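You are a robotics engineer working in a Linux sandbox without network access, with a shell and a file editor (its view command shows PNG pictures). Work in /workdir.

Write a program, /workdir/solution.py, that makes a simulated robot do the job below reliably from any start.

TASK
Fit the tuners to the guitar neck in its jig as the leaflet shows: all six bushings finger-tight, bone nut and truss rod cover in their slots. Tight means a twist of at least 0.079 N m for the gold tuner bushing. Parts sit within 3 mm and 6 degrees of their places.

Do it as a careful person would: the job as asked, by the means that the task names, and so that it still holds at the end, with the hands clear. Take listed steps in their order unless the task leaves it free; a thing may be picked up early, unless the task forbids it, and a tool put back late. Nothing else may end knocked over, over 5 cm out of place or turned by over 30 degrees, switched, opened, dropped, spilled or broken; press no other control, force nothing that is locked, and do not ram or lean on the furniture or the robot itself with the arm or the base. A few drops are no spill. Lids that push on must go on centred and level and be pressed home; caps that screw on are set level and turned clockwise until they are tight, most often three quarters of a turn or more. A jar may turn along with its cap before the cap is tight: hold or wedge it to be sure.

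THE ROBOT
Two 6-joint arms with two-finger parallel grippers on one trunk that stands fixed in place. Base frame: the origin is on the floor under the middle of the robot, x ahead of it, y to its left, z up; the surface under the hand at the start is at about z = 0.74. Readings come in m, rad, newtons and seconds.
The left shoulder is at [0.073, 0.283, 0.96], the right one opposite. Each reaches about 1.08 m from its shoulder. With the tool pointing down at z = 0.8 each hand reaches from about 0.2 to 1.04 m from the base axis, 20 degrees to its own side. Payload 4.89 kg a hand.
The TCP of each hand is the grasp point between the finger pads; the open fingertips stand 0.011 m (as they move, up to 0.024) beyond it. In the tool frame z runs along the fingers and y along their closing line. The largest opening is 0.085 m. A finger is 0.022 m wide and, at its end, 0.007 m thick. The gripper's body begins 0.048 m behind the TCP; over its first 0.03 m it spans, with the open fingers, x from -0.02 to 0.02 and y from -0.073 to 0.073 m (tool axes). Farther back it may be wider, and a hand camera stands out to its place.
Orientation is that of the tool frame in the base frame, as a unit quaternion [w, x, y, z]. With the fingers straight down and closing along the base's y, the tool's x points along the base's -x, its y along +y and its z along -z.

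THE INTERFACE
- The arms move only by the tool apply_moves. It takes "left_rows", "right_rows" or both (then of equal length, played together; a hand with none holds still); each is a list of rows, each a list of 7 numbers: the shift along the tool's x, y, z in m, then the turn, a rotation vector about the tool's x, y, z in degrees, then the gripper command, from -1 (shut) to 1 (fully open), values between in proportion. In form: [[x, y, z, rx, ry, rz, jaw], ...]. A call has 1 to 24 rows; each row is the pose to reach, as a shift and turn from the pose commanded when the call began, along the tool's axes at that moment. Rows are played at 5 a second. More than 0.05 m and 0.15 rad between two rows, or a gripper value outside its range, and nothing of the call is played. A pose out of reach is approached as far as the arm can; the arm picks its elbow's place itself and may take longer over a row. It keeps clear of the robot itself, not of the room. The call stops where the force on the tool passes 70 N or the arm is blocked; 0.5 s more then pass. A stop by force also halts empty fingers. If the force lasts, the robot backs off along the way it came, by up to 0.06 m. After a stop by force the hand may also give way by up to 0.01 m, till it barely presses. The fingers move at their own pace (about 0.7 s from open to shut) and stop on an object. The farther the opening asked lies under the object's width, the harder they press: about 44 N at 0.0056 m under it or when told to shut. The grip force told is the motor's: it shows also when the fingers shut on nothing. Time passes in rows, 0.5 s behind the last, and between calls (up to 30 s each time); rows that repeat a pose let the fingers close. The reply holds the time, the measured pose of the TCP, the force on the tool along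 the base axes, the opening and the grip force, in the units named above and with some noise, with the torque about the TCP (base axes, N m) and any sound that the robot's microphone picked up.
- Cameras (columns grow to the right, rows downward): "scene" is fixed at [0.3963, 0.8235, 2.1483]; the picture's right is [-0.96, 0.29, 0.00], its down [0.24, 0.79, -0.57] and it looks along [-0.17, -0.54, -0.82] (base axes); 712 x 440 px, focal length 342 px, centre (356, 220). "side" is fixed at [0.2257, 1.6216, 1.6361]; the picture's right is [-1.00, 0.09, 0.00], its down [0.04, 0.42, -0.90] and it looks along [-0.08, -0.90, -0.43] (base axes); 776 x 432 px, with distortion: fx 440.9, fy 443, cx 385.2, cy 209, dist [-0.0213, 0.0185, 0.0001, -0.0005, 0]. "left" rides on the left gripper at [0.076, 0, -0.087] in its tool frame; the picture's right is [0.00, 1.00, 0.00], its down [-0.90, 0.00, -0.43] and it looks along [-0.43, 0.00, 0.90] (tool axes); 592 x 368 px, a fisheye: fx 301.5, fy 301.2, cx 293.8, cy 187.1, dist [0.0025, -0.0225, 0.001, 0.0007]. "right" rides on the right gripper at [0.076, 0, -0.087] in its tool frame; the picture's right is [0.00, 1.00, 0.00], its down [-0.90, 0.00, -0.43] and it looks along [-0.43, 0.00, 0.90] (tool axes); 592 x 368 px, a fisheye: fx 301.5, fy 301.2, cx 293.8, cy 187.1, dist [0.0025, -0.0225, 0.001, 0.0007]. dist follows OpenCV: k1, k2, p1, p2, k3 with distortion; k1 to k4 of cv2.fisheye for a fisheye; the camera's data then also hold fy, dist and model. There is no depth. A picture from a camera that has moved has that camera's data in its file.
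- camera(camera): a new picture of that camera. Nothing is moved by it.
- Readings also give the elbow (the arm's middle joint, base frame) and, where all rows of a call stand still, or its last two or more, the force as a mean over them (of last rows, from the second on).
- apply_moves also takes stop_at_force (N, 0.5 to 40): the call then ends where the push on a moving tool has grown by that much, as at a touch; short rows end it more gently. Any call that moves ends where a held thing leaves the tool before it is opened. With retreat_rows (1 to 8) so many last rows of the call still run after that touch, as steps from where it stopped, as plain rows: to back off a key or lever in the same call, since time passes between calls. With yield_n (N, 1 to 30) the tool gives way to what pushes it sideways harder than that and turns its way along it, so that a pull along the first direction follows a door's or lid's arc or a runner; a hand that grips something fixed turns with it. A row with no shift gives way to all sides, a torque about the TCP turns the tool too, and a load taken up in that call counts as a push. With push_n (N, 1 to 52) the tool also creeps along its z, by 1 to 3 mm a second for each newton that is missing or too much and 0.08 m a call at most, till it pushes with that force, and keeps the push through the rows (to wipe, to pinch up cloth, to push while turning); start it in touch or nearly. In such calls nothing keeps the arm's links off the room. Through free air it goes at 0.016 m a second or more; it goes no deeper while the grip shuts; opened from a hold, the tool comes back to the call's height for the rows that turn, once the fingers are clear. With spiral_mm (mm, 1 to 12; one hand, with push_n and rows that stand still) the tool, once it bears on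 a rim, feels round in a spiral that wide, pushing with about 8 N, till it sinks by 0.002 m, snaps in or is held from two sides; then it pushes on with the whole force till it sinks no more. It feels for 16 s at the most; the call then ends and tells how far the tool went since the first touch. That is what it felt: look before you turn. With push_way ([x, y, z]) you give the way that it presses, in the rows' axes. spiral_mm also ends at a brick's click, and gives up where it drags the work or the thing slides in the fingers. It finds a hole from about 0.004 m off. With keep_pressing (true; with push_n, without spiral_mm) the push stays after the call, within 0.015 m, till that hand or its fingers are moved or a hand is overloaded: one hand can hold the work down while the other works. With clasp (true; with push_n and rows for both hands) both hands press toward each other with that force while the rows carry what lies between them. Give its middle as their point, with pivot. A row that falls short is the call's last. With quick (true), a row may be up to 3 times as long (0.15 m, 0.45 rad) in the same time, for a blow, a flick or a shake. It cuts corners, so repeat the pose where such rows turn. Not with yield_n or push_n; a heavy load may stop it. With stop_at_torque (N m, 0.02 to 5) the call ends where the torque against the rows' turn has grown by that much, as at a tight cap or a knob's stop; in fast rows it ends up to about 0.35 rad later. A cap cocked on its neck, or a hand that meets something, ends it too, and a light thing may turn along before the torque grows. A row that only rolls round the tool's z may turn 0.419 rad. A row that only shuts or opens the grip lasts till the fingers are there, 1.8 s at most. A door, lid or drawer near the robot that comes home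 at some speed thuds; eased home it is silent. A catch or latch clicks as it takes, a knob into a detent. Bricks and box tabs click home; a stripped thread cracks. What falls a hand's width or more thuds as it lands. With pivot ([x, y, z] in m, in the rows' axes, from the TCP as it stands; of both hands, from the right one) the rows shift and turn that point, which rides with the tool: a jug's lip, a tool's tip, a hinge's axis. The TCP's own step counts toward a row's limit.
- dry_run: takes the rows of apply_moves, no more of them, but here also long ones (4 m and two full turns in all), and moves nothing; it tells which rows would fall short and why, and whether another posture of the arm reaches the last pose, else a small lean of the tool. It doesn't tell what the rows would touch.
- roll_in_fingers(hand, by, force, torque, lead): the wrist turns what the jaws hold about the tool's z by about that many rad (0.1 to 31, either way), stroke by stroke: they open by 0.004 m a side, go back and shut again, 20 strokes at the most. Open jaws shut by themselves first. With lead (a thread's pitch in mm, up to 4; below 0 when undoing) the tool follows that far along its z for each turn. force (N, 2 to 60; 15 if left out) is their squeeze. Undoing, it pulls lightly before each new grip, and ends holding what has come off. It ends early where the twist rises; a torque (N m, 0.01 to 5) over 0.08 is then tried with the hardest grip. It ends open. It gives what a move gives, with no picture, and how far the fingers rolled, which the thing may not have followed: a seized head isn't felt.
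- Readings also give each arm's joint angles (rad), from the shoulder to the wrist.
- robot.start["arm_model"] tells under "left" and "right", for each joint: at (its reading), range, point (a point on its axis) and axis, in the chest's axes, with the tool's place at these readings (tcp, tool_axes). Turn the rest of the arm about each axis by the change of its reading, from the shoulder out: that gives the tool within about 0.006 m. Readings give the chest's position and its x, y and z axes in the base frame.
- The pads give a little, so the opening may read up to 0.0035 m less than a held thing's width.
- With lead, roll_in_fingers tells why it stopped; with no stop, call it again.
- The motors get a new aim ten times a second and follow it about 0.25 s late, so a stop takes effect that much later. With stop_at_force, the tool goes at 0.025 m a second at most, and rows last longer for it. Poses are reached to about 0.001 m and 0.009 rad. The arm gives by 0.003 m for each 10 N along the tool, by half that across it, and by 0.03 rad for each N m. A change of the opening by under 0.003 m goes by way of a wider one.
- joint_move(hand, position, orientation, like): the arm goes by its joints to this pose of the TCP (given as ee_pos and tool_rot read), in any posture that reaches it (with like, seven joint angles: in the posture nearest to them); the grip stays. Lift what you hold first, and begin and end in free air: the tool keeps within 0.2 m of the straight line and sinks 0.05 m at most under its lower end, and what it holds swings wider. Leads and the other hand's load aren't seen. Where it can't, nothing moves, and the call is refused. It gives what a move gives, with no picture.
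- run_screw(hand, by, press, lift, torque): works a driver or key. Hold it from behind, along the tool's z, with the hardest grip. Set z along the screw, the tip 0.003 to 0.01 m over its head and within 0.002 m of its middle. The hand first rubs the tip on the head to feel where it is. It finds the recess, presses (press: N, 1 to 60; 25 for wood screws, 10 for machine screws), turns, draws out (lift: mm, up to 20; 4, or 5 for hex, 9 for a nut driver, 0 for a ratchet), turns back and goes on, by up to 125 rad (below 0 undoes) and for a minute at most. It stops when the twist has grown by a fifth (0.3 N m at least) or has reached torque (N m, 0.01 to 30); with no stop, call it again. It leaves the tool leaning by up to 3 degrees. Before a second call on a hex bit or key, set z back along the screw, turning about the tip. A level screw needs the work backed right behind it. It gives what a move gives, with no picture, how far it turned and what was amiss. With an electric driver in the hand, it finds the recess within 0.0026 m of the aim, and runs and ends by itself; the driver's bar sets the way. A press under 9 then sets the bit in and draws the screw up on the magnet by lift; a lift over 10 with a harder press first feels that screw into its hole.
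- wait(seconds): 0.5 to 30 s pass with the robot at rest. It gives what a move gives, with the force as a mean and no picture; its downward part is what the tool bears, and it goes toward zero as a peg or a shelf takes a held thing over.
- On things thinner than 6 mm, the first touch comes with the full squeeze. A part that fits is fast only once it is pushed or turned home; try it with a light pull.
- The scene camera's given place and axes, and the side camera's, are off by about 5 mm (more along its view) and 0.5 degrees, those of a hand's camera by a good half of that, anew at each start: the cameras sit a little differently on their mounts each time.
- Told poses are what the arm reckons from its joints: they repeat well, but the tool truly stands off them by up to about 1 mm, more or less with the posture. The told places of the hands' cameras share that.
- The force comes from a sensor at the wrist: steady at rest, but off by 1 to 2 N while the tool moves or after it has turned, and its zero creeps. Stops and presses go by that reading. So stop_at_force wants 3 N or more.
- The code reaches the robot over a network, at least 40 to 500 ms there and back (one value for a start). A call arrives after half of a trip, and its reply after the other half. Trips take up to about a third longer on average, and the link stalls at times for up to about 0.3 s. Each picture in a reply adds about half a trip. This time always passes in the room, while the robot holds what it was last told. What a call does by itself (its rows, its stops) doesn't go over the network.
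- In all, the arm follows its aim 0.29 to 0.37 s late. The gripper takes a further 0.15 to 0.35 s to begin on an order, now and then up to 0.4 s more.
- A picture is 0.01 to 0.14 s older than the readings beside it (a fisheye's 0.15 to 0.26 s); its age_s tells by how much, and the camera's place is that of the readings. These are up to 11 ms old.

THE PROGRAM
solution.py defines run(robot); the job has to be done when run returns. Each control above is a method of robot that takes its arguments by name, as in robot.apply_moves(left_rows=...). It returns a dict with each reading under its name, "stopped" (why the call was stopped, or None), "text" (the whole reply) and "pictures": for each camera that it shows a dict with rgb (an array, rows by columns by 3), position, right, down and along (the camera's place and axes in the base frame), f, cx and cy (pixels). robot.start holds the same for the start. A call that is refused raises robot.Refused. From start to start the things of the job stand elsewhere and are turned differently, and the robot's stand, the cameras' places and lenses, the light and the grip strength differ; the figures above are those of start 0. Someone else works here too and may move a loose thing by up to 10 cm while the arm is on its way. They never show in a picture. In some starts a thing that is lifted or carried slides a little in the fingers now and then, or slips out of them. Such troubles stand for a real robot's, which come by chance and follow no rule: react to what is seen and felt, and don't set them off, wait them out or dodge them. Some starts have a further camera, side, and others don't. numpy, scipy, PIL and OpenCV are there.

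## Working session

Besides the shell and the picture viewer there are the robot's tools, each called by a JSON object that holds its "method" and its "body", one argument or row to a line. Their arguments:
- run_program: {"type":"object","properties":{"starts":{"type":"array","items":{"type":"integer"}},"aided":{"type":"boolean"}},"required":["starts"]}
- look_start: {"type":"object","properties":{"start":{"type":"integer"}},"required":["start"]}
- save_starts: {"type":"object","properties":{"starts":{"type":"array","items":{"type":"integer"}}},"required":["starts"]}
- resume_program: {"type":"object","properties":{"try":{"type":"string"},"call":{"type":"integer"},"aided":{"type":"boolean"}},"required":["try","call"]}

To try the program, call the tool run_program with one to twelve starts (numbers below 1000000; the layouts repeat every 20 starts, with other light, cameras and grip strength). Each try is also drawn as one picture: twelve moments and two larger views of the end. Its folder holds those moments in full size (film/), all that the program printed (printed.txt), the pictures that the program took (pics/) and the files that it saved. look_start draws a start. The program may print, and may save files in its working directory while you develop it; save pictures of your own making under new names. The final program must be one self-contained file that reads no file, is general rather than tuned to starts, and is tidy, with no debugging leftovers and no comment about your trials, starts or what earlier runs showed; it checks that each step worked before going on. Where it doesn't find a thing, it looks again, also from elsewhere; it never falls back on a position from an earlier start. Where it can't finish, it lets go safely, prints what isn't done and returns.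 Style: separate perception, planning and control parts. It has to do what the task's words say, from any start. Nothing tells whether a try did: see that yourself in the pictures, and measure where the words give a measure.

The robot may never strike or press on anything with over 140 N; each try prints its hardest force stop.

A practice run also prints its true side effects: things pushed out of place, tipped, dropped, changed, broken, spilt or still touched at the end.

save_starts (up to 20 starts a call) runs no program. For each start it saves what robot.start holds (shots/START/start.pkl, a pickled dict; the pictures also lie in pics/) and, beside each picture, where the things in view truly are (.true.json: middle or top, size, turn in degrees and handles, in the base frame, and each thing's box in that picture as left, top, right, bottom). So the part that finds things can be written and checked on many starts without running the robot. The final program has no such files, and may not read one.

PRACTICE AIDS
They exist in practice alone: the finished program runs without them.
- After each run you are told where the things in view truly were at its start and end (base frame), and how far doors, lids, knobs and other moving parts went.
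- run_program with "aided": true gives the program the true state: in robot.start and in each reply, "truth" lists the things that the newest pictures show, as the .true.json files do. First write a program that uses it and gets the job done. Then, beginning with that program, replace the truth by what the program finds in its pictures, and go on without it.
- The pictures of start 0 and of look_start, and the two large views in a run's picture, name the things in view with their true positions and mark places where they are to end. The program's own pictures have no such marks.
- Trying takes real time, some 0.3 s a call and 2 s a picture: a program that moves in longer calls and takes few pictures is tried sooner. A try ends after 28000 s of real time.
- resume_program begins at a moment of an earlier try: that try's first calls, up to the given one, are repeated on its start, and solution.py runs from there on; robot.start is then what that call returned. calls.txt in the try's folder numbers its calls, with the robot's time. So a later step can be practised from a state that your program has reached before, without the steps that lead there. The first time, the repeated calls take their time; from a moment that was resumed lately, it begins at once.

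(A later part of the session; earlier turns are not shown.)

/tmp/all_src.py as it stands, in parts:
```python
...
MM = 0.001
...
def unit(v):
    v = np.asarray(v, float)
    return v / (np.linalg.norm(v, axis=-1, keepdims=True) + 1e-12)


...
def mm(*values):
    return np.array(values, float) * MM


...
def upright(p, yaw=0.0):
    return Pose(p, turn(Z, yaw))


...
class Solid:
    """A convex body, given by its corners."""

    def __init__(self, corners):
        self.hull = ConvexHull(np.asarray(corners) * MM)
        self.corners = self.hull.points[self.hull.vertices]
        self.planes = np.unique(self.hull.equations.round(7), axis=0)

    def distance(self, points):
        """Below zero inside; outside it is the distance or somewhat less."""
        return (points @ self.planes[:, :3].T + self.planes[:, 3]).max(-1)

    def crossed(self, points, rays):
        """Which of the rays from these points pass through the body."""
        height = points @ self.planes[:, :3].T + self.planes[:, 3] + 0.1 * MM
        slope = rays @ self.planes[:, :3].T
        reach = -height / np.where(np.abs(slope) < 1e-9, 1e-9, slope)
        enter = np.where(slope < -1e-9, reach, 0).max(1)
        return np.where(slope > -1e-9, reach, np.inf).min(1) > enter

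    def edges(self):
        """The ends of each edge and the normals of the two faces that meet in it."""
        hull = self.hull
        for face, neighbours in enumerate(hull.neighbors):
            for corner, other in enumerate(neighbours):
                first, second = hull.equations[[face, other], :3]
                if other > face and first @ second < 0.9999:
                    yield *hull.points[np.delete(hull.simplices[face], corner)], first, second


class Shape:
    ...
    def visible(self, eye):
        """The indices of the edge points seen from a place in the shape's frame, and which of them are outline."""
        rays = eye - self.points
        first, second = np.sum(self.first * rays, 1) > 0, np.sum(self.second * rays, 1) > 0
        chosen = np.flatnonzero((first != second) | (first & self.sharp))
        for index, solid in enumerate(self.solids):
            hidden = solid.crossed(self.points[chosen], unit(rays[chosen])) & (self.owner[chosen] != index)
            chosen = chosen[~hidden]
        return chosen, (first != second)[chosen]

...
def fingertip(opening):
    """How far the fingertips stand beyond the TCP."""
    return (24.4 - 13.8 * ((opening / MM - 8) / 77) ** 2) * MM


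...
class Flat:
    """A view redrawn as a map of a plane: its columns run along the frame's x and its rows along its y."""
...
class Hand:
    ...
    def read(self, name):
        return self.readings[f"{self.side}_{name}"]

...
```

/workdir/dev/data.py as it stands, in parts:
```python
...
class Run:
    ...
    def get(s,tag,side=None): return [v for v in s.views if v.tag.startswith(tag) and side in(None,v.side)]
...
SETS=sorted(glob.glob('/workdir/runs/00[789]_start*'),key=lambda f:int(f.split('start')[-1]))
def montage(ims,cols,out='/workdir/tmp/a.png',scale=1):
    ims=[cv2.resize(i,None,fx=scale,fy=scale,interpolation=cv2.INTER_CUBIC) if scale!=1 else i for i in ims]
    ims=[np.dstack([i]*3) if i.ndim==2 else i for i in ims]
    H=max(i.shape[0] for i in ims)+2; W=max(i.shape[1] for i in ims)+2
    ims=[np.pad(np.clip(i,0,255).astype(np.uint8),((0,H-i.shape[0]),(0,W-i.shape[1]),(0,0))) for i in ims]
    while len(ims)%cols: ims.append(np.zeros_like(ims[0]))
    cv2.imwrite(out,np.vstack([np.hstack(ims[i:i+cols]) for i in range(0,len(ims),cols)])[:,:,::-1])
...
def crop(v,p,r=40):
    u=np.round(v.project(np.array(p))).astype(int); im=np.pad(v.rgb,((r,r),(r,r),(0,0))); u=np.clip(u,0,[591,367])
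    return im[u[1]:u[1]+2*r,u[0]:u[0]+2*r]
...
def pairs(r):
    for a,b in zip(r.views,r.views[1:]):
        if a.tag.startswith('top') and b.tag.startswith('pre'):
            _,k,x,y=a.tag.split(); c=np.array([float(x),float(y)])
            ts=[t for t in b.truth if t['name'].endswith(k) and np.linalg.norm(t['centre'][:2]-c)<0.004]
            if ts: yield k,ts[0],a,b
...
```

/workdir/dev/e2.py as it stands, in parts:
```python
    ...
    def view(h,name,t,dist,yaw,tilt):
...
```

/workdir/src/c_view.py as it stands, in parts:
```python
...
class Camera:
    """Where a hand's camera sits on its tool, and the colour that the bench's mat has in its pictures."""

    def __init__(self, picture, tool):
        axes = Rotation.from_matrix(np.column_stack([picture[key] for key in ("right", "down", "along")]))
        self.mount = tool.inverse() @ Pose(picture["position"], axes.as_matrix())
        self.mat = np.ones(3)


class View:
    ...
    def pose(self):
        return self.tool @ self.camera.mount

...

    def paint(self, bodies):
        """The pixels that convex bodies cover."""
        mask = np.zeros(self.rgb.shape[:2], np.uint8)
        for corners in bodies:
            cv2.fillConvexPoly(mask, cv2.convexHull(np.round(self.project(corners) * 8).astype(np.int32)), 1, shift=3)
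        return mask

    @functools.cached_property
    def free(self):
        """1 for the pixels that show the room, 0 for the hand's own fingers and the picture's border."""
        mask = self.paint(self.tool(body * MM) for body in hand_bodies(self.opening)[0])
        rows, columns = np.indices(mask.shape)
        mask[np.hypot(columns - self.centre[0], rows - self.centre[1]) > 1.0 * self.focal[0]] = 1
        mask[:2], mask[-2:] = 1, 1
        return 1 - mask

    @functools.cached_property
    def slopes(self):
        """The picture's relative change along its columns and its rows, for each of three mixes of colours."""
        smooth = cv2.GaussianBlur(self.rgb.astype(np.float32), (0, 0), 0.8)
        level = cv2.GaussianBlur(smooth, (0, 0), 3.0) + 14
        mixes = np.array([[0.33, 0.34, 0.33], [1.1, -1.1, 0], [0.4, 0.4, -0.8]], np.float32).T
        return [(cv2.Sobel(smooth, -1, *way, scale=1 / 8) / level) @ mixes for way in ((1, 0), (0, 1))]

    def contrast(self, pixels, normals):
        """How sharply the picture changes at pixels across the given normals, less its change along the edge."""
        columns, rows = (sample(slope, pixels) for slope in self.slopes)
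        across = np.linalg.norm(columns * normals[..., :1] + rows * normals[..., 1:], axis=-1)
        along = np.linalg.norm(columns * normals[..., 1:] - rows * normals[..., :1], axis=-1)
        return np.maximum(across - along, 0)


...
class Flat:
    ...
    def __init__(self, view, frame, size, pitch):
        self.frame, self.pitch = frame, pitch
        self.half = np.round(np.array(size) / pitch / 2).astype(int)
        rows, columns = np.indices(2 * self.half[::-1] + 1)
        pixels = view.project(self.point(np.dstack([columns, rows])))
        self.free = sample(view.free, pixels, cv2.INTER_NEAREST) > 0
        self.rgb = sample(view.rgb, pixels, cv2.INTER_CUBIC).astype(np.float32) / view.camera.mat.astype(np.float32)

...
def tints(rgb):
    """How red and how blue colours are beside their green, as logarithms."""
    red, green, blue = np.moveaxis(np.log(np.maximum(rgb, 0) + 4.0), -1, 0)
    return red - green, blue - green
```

View /workdir/tmp/a.png

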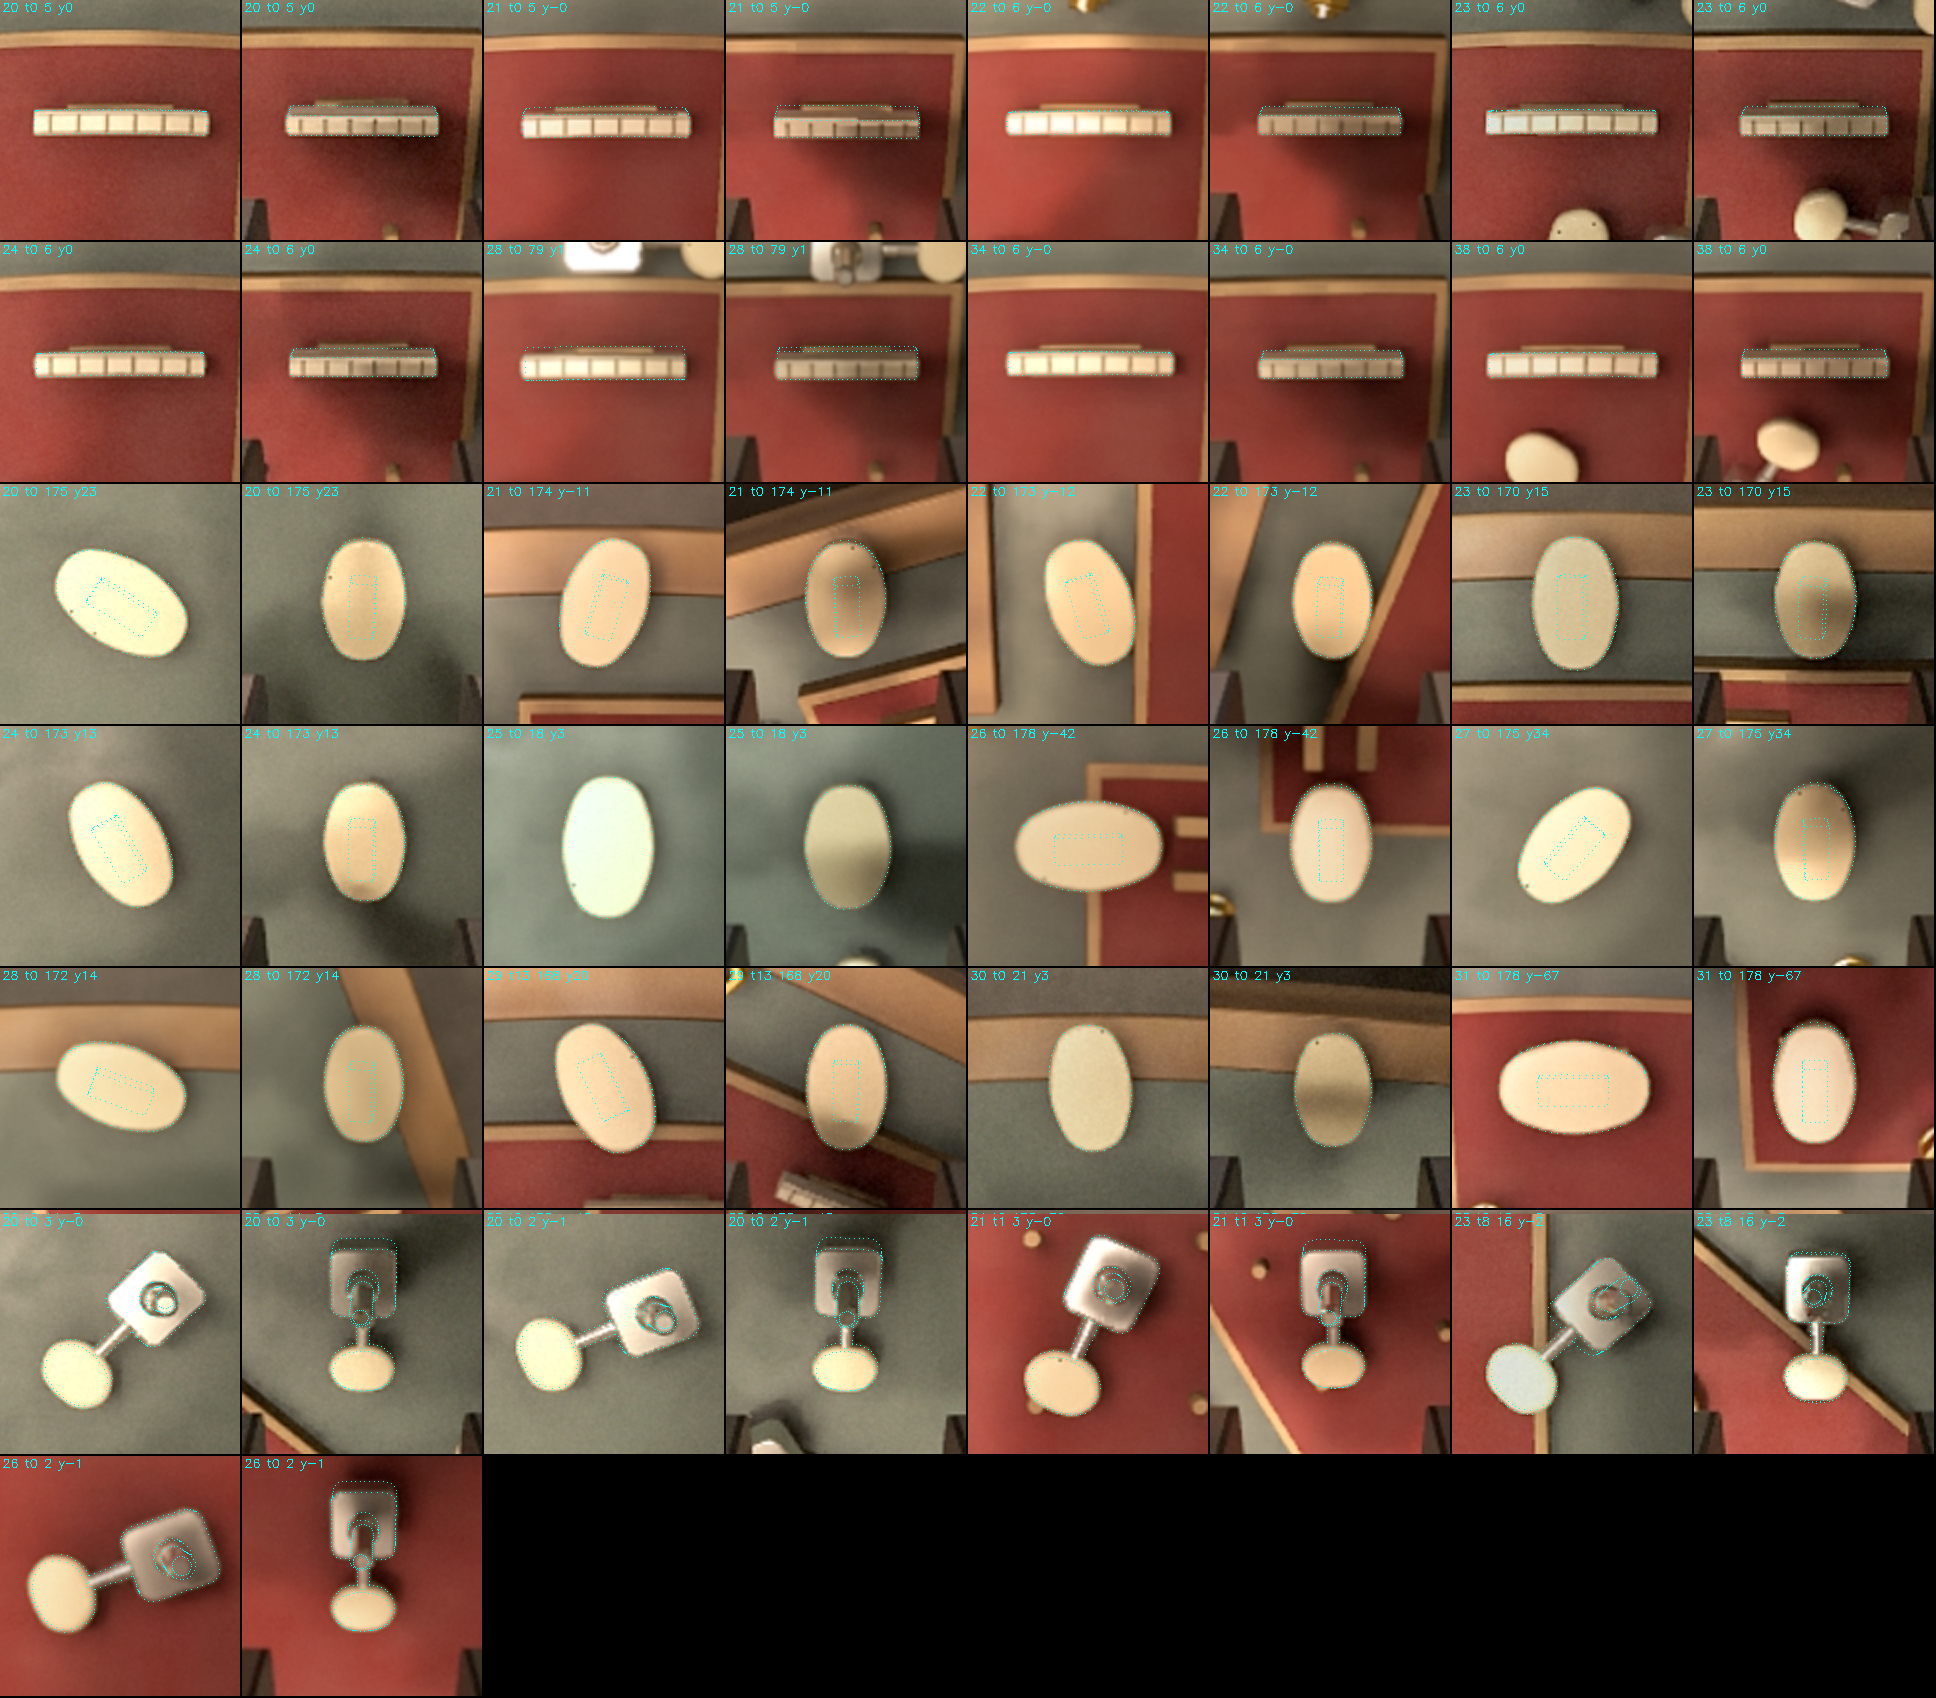

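```bash
cd /workdir && cat > /tmp/v.py <<'E'
exec(open('/workdir/dev/data.py').read())
r=Run('runs/014_start38'); r2=Run('runs/013_start38'); ims=[]
def grid(v,fr,size,p,step):
    fl=Flat(v,fr,size,p*MM); im=np.ascontiguousarray((255*(np.clip(fl.rgb,0,255)/255)**0.7).astype(np.uint8))
    for x in range(-700,700,step):
        c=int(fl.half[0]+(x-OFF)/p); cv2.line(im,(c,0),(c,8),(0,255,255)); cv2.putText(im,str(x),(c-10,20),0,0.35,(0,255,255))
        c=int(fl.half[1]+x/p); cv2.line(im,(0,c),(8,c),(0,255,255)); cv2.putText(im,str(x),(10,c+4),0,0.35,(0,255,255))
    return im
OFF=-25; ims.append(grid(r.get('seated')[0],upright([0.65,-0.006-0.025,0.796],90),(0.22,0.13),0.25,20))
OFF=0; ims.append(grid(r2.get('air')[0],upright([0.49,-0.006,0.764],90),(0.22,0.13),0.25,20))
r3=Run(SETS[18]); OFF=-256
ims.append(grid(r3.get('survey','right')[1],upright([0.65,-0.262,0.752],90),(0.72,0.16),0.8,40))
ims.append(grid(r3.get('survey','right')[0],upright([0.49,-0.262,0.752],90),(0.72,0.16),0.8,40))
montage(ims,2)
E
python /tmp/v.py
```

```text
(no output)
```

View /workdir/tmp/a.png

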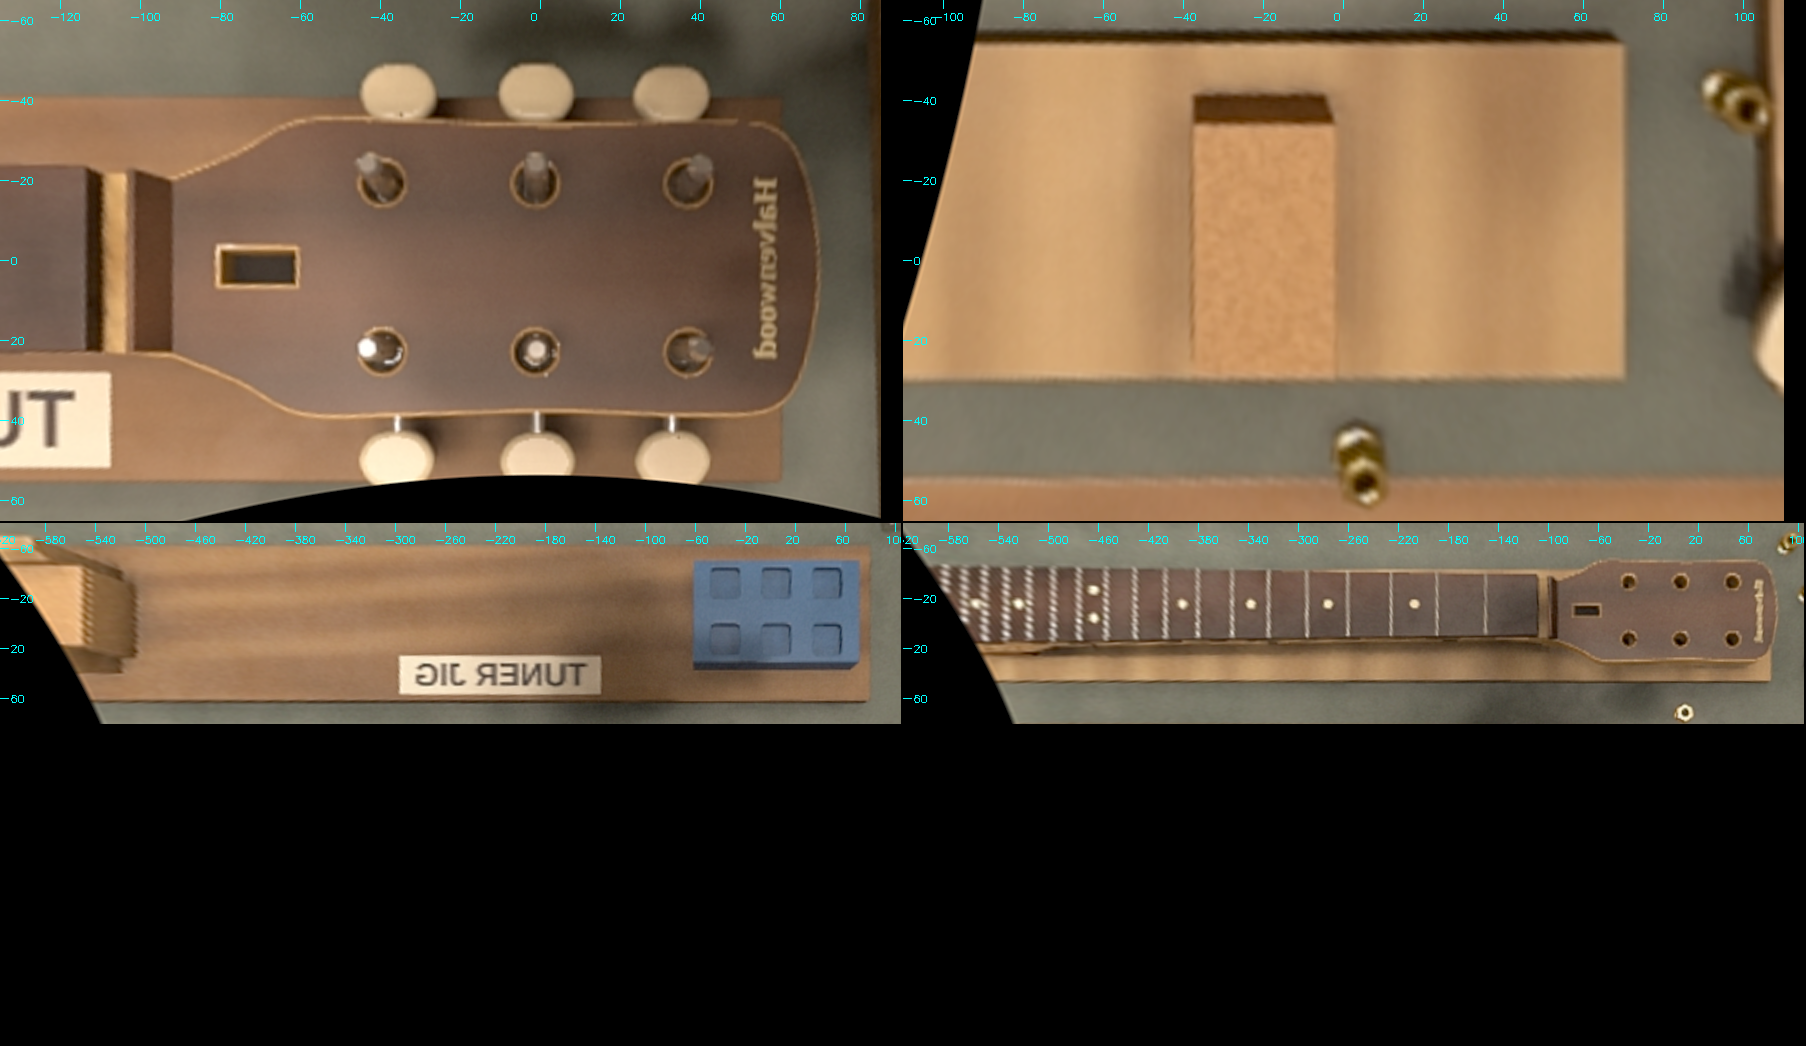

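```bash
cd /workdir && cat > src/b_shapes.py <<'E'


# ======================================================================================================================
# The shapes of the things (their measures in mm)
# ======================================================================================================================

TABLE = 0.74
WIDEST = 0.085


def oval(width, length=None, centre=(0, 0), count=24, fullness=2.0):
    angles = np.arange(count) * 2 * np.pi / count
    ring = np.column_stack([np.cos(angles), np.sin(angles)])
    ring /= np.linalg.norm(ring, ord=fullness, axis=1, keepdims=True)
    return ring * (width / 2, (length or width) / 2) + centre


def oblong(width, length, radius=0.0, centre=(0, 0)):
    corners = []
    for quarter, signs in enumerate([(1, 1), (-1, 1), (-1, -1), (1, -1)]):
        for angle in np.radians(90 * quarter + np.linspace(0, 90, 5 if radius else 1)):
            corners.append(np.multiply(signs, [width / 2 - radius, length / 2 - radius])
                           + radius * np.array([np.cos(angle), np.sin(angle)]))
    return np.array(corners) + centre


def at_height(outline, height):
    return np.column_stack([outline, np.full(len(outline), height)])


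def prism(outline, low, high):
    return np.vstack([at_height(outline, low), at_height(outline, high)])


def box(xs, ys, zs):
    return np.array(list(itertools.product(xs, ys, zs)), float)


class Solid:
    """A convex body, given by its corners."""

    def __init__(self, corners):
        self.hull = ConvexHull(np.asarray(corners) * MM)
        self.corners = self.hull.points[self.hull.vertices]
        self.planes = np.unique(self.hull.equations.round(7), axis=0)

    def distance(self, points):
        """Below zero inside; outside it is the distance or somewhat less."""
        return (points @ self.planes[:, :3].T + self.planes[:, 3]).max(-1)

    def crossed(self, points, rays):
        """Which of the rays from these points pass through the body."""
        height = points @ self.planes[:, :3].T + self.planes[:, 3] + 0.1 * MM
        slope = rays @ self.planes[:, :3].T
        reach = -height / np.where(np.abs(slope) < 1e-9, 1e-9, slope)
        enter = np.where(slope < -1e-9, reach, 0).max(1)
        return np.where(slope > -1e-9, reach, np.inf).min(1) > enter

    def edges(self):
        """The ends of each edge and the normals of the two faces that meet in it."""
        hull = self.hull
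        for face, neighbours in enumerate(hull.neighbors):
            for corner, other in enumerate(neighbours):
                first, second = hull.equations[[face, other], :3]
                if other > face and first @ second < 0.9999:
                    yield *hull.points[np.delete(hull.simplices[face], corner)], first, second

    def skin(self, spacing):
        """Points spread over the surface, with the corners among them."""
        points = [self.corners]
        for triangle in self.hull.points[self.hull.simplices]:
            count = int(np.linalg.norm(triangle - np.roll(triangle, 1, 0), axis=1).max() / spacing) + 1
            a, b = np.nonzero(np.add.outer(np.arange(count + 1), np.arange(count + 1)) <= count)
            points.append(np.column_stack([a, b, count - a - b]) / count @ triangle)
        points = np.vstack(points)
        return np.vstack([self.corners, points[np.unique(np.round(points / spacing), axis=0, return_index=True)[1]]])


class Shape:
    """Convex bodies and lines drawn on them, with points spread along the edges that a camera may see."""

    def __init__(self, name, bodies, lines=(), spacing=1.5):
        self.name, self.solids = name, [Solid(corners) for corners in bodies]
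        self.corners = np.vstack([solid.corners for solid in self.solids])
        self.middle = (self.corners.min(0) + self.corners.max(0)) / 2
        self.radius = np.linalg.norm(self.corners - self.middle, axis=1).max()
        edges = [(*edge, index) for index, solid in enumerate(self.solids) for edge in solid.edges()]
        for line, facing in lines:
            edges += [(a * MM, b * MM, facing, facing, -1) for a, b in zip(line, np.roll(line, -1, 0))]
        rows = []
        for a, b, first, second, index in edges:
            count = max(1, round(np.linalg.norm(b - a) / (spacing * MM)))
            rows += [(a + (b - a) * (k + 0.5) / count, (b - a) / count, first, second, index) for k in range(count)]
        self.points, self.steps, self.first, self.second, self.owner = (np.array(column) for column in zip(*rows))
        self.sharp = (np.sum(self.first * self.second, 1) < 0.72) | (self.owner < 0)

    @functools.cached_property
    def skin(self):
        return np.vstack([solid.skin(2 * MM) for solid in self.solids])

    def bodies(self, pose):
        return [pose(solid.corners) for solid in self.solids]

    def visible(self, eye):
        """The indices of the edge points seen from a place in the shape's frame, and which of them are outline."""
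        rays = eye - self.points
        first, second = np.sum(self.first * rays, 1) > 0, np.sum(self.second * rays, 1) > 0
        chosen = np.flatnonzero((first != second) | (first & self.sharp))
        for index, solid in enumerate(self.solids):
            hidden = solid.crossed(self.points[chosen], unit(rays[chosen])) & (self.owner[chosen] != index)
            chosen = chosen[~hidden]
        return chosen, (first != second)[chosen]

    def distance(self, points):
        return np.min([solid.distance(points) for solid in self.solids], axis=0)


# A tuner stands on its body, with its post up along z and its button toward -y.
TUNER = Shape("tuner", [
    np.vstack([prism(oblong(20, 22, 3.5), 0, 2), at_height(oblong(19.3, 21.3, 3.3), 12)]),
    prism(oval(9), 12, 19),
    np.vstack([prism(oval(6), 19, 38.5), at_height(oval(4), 40)]),
    prism(oval(4, count=12, centre=(0, 8)), 10.5, 22) @ np.array([[1, 0, 0], [0, 0, 1], [0, -1, 0]]),
    np.vstack([prism(oval(20.6, 16.2, (0, -29.5), fullness=2.25), 7, 9),
               prism(oval(18.4, 14, (0, -29.5), fullness=2.25), 5, 11)])])

# A bushing stands on its sleeve, with its hexagon up and two of the flats across y.
BUSHING = Shape("bushing", [prism(oval(9), 0, 3), prism(oval(15), 3, 4.2), prism(oval(13.6, count=6), 4.2, 11)],
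                [(at_height(oval(7), 11), Z), (at_height(oval(7), 0), -Z)], spacing=1.0)

# The nut is long along y, with the slots for the strings on top and its bevel toward -x.
NUT = Shape("nut", [np.vstack([box((-3, 3), (-21.5, 21.5), (0, 7.7)), box((-1.7, 3), (-21.5, 21.5), (9,))])],
            [(at_height(oblong(4.7, 1.0, centre=(0.65, y)), 9), Z) for y in np.arange(-17.5, 18, 7)])

# The cover stands on its tab and is long along x.
COVER = Shape("cover", [prism(oblong(17, 7), 0, 6),
                        np.vstack([prism(oval(38, 24, count=36, fullness=2.2), 6, 8.5),
                                   prism(oval(35, 21, count=36, fullness=2.2), 6, 10)])])

# The jig's frame lies amid the pockets on top of the blue block, the neck's amid the holes on top of the headstock.
# In both, x runs away from the heel. The board under the neck has the frame that the neck has on it.
HOLES = np.array([(along, across, 0) for along in (-38, 0, 38) for across in (-21, 21)]) * MM
BLOCK = Shape("block", [prism(oblong(124, 76), -21, 0)],
              [(at_height(oblong(21.3, 23.3, 3, hole[:2] / MM), 0), Z) for hole in HOLES], spacing=2.5)
JIG = Shape("jig", [box((-591, 79), (-62, 62), (-33, -21)), prism(oblong(124, 76), -21, 0),
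                    box((-591, -485), (-50, 50), (-21, 23))], spacing=50)
NECK = Shape("neck", [np.vstack([box((-60, 71), (-37.5, 37.5), (-14, 0)), box((-90,), (-22, 22), (-14, 0))]),
                      box((-104, -89), (-22, 22), (-14, 7.5)),
                      np.vstack([box((-104,), (-22, 22), (-14, 10.5)), box((-571,), (-29, 29), (-14, 10.5))])], spacing=50)
BOARD = Shape("board", [box((-591, 79), (-45, 45), (-38, -26)), box((-40, 0), (-36, 36), (-26, -14)),
                        box((-571, -440), (-36, 36), (-26, -14))], spacing=50)

# The tray's frame is the middle of its red top. It bears six pegs, two rails and the nut's stand.
TRAY_TOP = Shape("tray", [prism(oblong(320, 146), -10, 0)], [(at_height(oblong(312, 138), 0), Z)], spacing=4)
TRAY = Shape("tray", [prism(oblong(320, 146), -10, 0), prism(oblong(8, 26, centre=(-136, 36)), 0, 4),
                      *(prism(oblong(5, 28, centre=(x, -37)), 0, 7) for x in (-143.5, -128.5)),
                      *(prism(oval(5, centre=(x, y), count=8), 0, 8) for x in (-92, -46) for y in (-46, 0, 46))], spacing=50)


def fingertip(opening):
    """How far the fingertips stand beyond the TCP."""
    return (24.4 - 13.8 * ((opening / MM - 8) / 77) ** 2) * MM


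def hand_bodies(opening):
    """The hand as convex bodies in the tool's frame, in mm: its fingers, its palm, and what lies behind them."""
    inner, tip = opening / MM / 2, fingertip(opening) / MM
    fingers, palm = [], [box((-20, 20), (-45, 45), (-80, -52))]
    for side in ((1, -1, 1), (1, 1, 1)):
        fingers += [box((-11, 11), (inner, inner + 7), (tip - 38, tip)) * side,
                    box((-11, 11), (inner + 7, inner + 14), (tip - 46, tip - 6)) * side]
        palm.append(np.vstack([box((-18, 18), (inner + 6, inner + 33), (tip - 44,)),
                               box((-20, 20), (12, 64 + inner / 4), (-52, -75))]) * side)
    return fingers, palm, [prism(oval(80, count=12), -200, -95), box((-56, -20), (-15, 15), (-120, -83)),
                           box((20, 98), (-18, 18), (-115, -83))]


@functools.cache
def hand_skin(millimetres):
    """Points on the hand's surface at an opening."""
    return np.vstack([Solid(body).skin(spacing) for bodies, spacing in zip(hand_bodies(millimetres * MM), mm(3, 7, 9))
                      for body in bodies])
E
python - <<'E'
import re
p='/workdir/src/c_view.py'; s=open(p).read()
s=s.replace('''    """Where a hand's camera sits on its tool, and the colour that the bench's mat has in its pictures."""''','''    """Where a hand's camera sits on its tool, and the tints that the bench's mat has in its pictures."""''')
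s=s.replace("self.mat = np.ones(3)","self.mat = np.array([0.05, -0.23])")
s=s.replace("for body in hand_bodies(self.opening)[0])","for bodies in hand_bodies(self.opening)[:2] for body in bodies)")
s=s.replace(".astype(np.float32) / view.camera.mat.astype(np.float32)",".astype(np.float32)")
s=s.replace('''    def contrast(self''','''    @functools.cached_property
    def gold(self):
        """From 0 to 1: how much each pixel looks like brass, in shade or in glare."""
        yellow = np.clip((self.camera.mat[1] - tints(self.rgb)[1] - 0.25) / 0.35, 0, 1)
        glare = np.clip((self.rgb[..., 1] - 215.0) / 25, 0, 1)
        return np.maximum(yellow * (tints(self.rgb)[0] < 0.75), glare).astype(np.float32)

    def contrast(self''')
open(p,'w').write(s)
E
cat > /tmp/v.py <<'E'
exec(open('/workdir/dev/data.py').read())
t0=time.time(); print(len(hand_skin(20)),len(TUNER.skin),time.time()-t0)
ims=[]
for f in SETS:
    r=Run(f); out=[]
    for h in('left','right'):
        vs=r.get('survey',h); rgb=np.vstack([v.rgb[v.free>0][::7] for v in vs]); T=np.column_stack(tints(rgb)); 
        ok=(rgb[:,1]>30)&(rgb[:,1]<190)&(T[:,0]<0.3)&(np.abs(T[:,1]+0.2)<0.4)
        H,xe,ye=np.histogram2d(*T[ok].T,bins=[np.arange(-.5,.5,.02),np.arange(-.7,.3,.02)]); H=cv2.GaussianBlur(H,(0,0),1.5); i,j=np.unravel_index(H.argmax(),H.shape)
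        m=np.median(T[ok],0); out.append((m,np.array([xe[i],ye[j]])+.01)); r.cams[h].mat=m
    loc=[]
    for k,t,a,b in pairs(r):
        if k=='bushing':
            if t['foot_top_z'][0]<0.745: c=crop(b,t['centre'],30); loc.append(np.median(np.column_stack(tints(c[[0,1,-1,-2]].reshape(-1,3))),0))
            if t['tilt']>0 or len(ims)<1+(r.start-20)*3:
                for v in(a,b):
                    c=crop(v,t['centre'],24); v2=type('o',(),{})(); v2.project=v.project; v2.rgb=np.dstack([v.gold*255]*3); ims.append(np.vstack([c,crop(v2,t['centre'],24)]))
    print(r.start,*[x for o in out for x in o],np.median(loc,0))
montage(ims[:80],20,scale=2)
E
python /tmp/v.py
```

```text
2920 1316 0.03646659851074219
20 [ 0.144 -0.227] [ 0.03 -0.23] [ 0.104 -0.201] [-0.03 -0.21] [ 0.034 -0.238]
21 [ 0.103 -0.226] [ 0.09 -0.23] [ 0.101 -0.232] [ 0.09 -0.23] [ 0.094 -0.223]
22 [ 0.12  -0.265] [ 0.09 -0.27] [ 0.102 -0.263] [ 0.09 -0.27] [ 0.178 -0.316]
23 [ 0.046 -0.227] [ 0.01 -0.21] [ 0.046 -0.229] [ 0.03 -0.23] [ 0.022 -0.229]
24 [ 0.063 -0.229] [ 0.03 -0.23] [ 0.027 -0.202] [ 0.01 -0.19] [ 0.144 -0.234]
25 [-0.041 -0.193] [-0.07 -0.19] [ 0.042 -0.232] [ 0.03 -0.23] [-0.061 -0.196]
26 [ 0.11 -0.24] [ 0.09 -0.23] [ 0.09  -0.229] [ 0.07 -0.23] [ 0.117 -0.268]
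27 [ 0.086 -0.24 ] [ 0.07 -0.23] [ 0.081 -0.223] [ 0.07 -0.23] [ 0.087 -0.24 ]
28 [ 0.048 -0.242] [ 0.03 -0.23] [ 0.046 -0.234] [ 0.03 -0.23] [ 0.035 -0.237]
29 [ 0.08  -0.209] [ 0.05 -0.21] [ 0.063 -0.233] [ 0.05 -0.23] [ 0.23  -0.211]
30 [ 0.057 -0.236] [ 0.01 -0.23] [ 0.067 -0.275] [ 0.05 -0.27] [ 0.116 -0.318]
31 [ 0.095 -0.194] [ 0.07 -0.19] [ 0.09  -0.208] [ 0.09 -0.21] [ 0.086 -0.182]
32 [ 0.105 -0.243] [ 0.09 -0.23] [ 0.072 -0.19 ] [ 0.07 -0.19] [ 0.1  -0.24]
33 [ 0.071 -0.223] [ 0.05 -0.21] [ 0.07  -0.238] [ 0.07 -0.23] [ 0.056 -0.223]
34 [ 0.073 -0.235] [ 0.05 -0.23] [ 0.058 -0.197] [ 0.05 -0.19] [ 0.058 -0.235]
35 [ 0.072 -0.22 ] [ 0.05 -0.21] [ 0.038 -0.199] [ 0.03 -0.19] [ 0.062 -0.215]
36 [ 0.062 -0.221] [ 0.01 -0.21] [ 0.066 -0.229] [ 0.05 -0.23] [ 0.014 -0.219]
37 [ 0.08  -0.241] [ 0.05 -0.23] [ 0.01  -0.206] [-0.01 -0.21] [ 0.152 -0.292]
38 [ 0.091 -0.234] [ 0.07 -0.23] [ 0.039 -0.201] [ 0.03 -0.19] [ 0.074 -0.23 ]
39 [ 0.095 -0.232] [ 0.07 -0.23] [ 0.085 -0.214] [ 0.07 -0.21] [ 0.079 -0.231]
```

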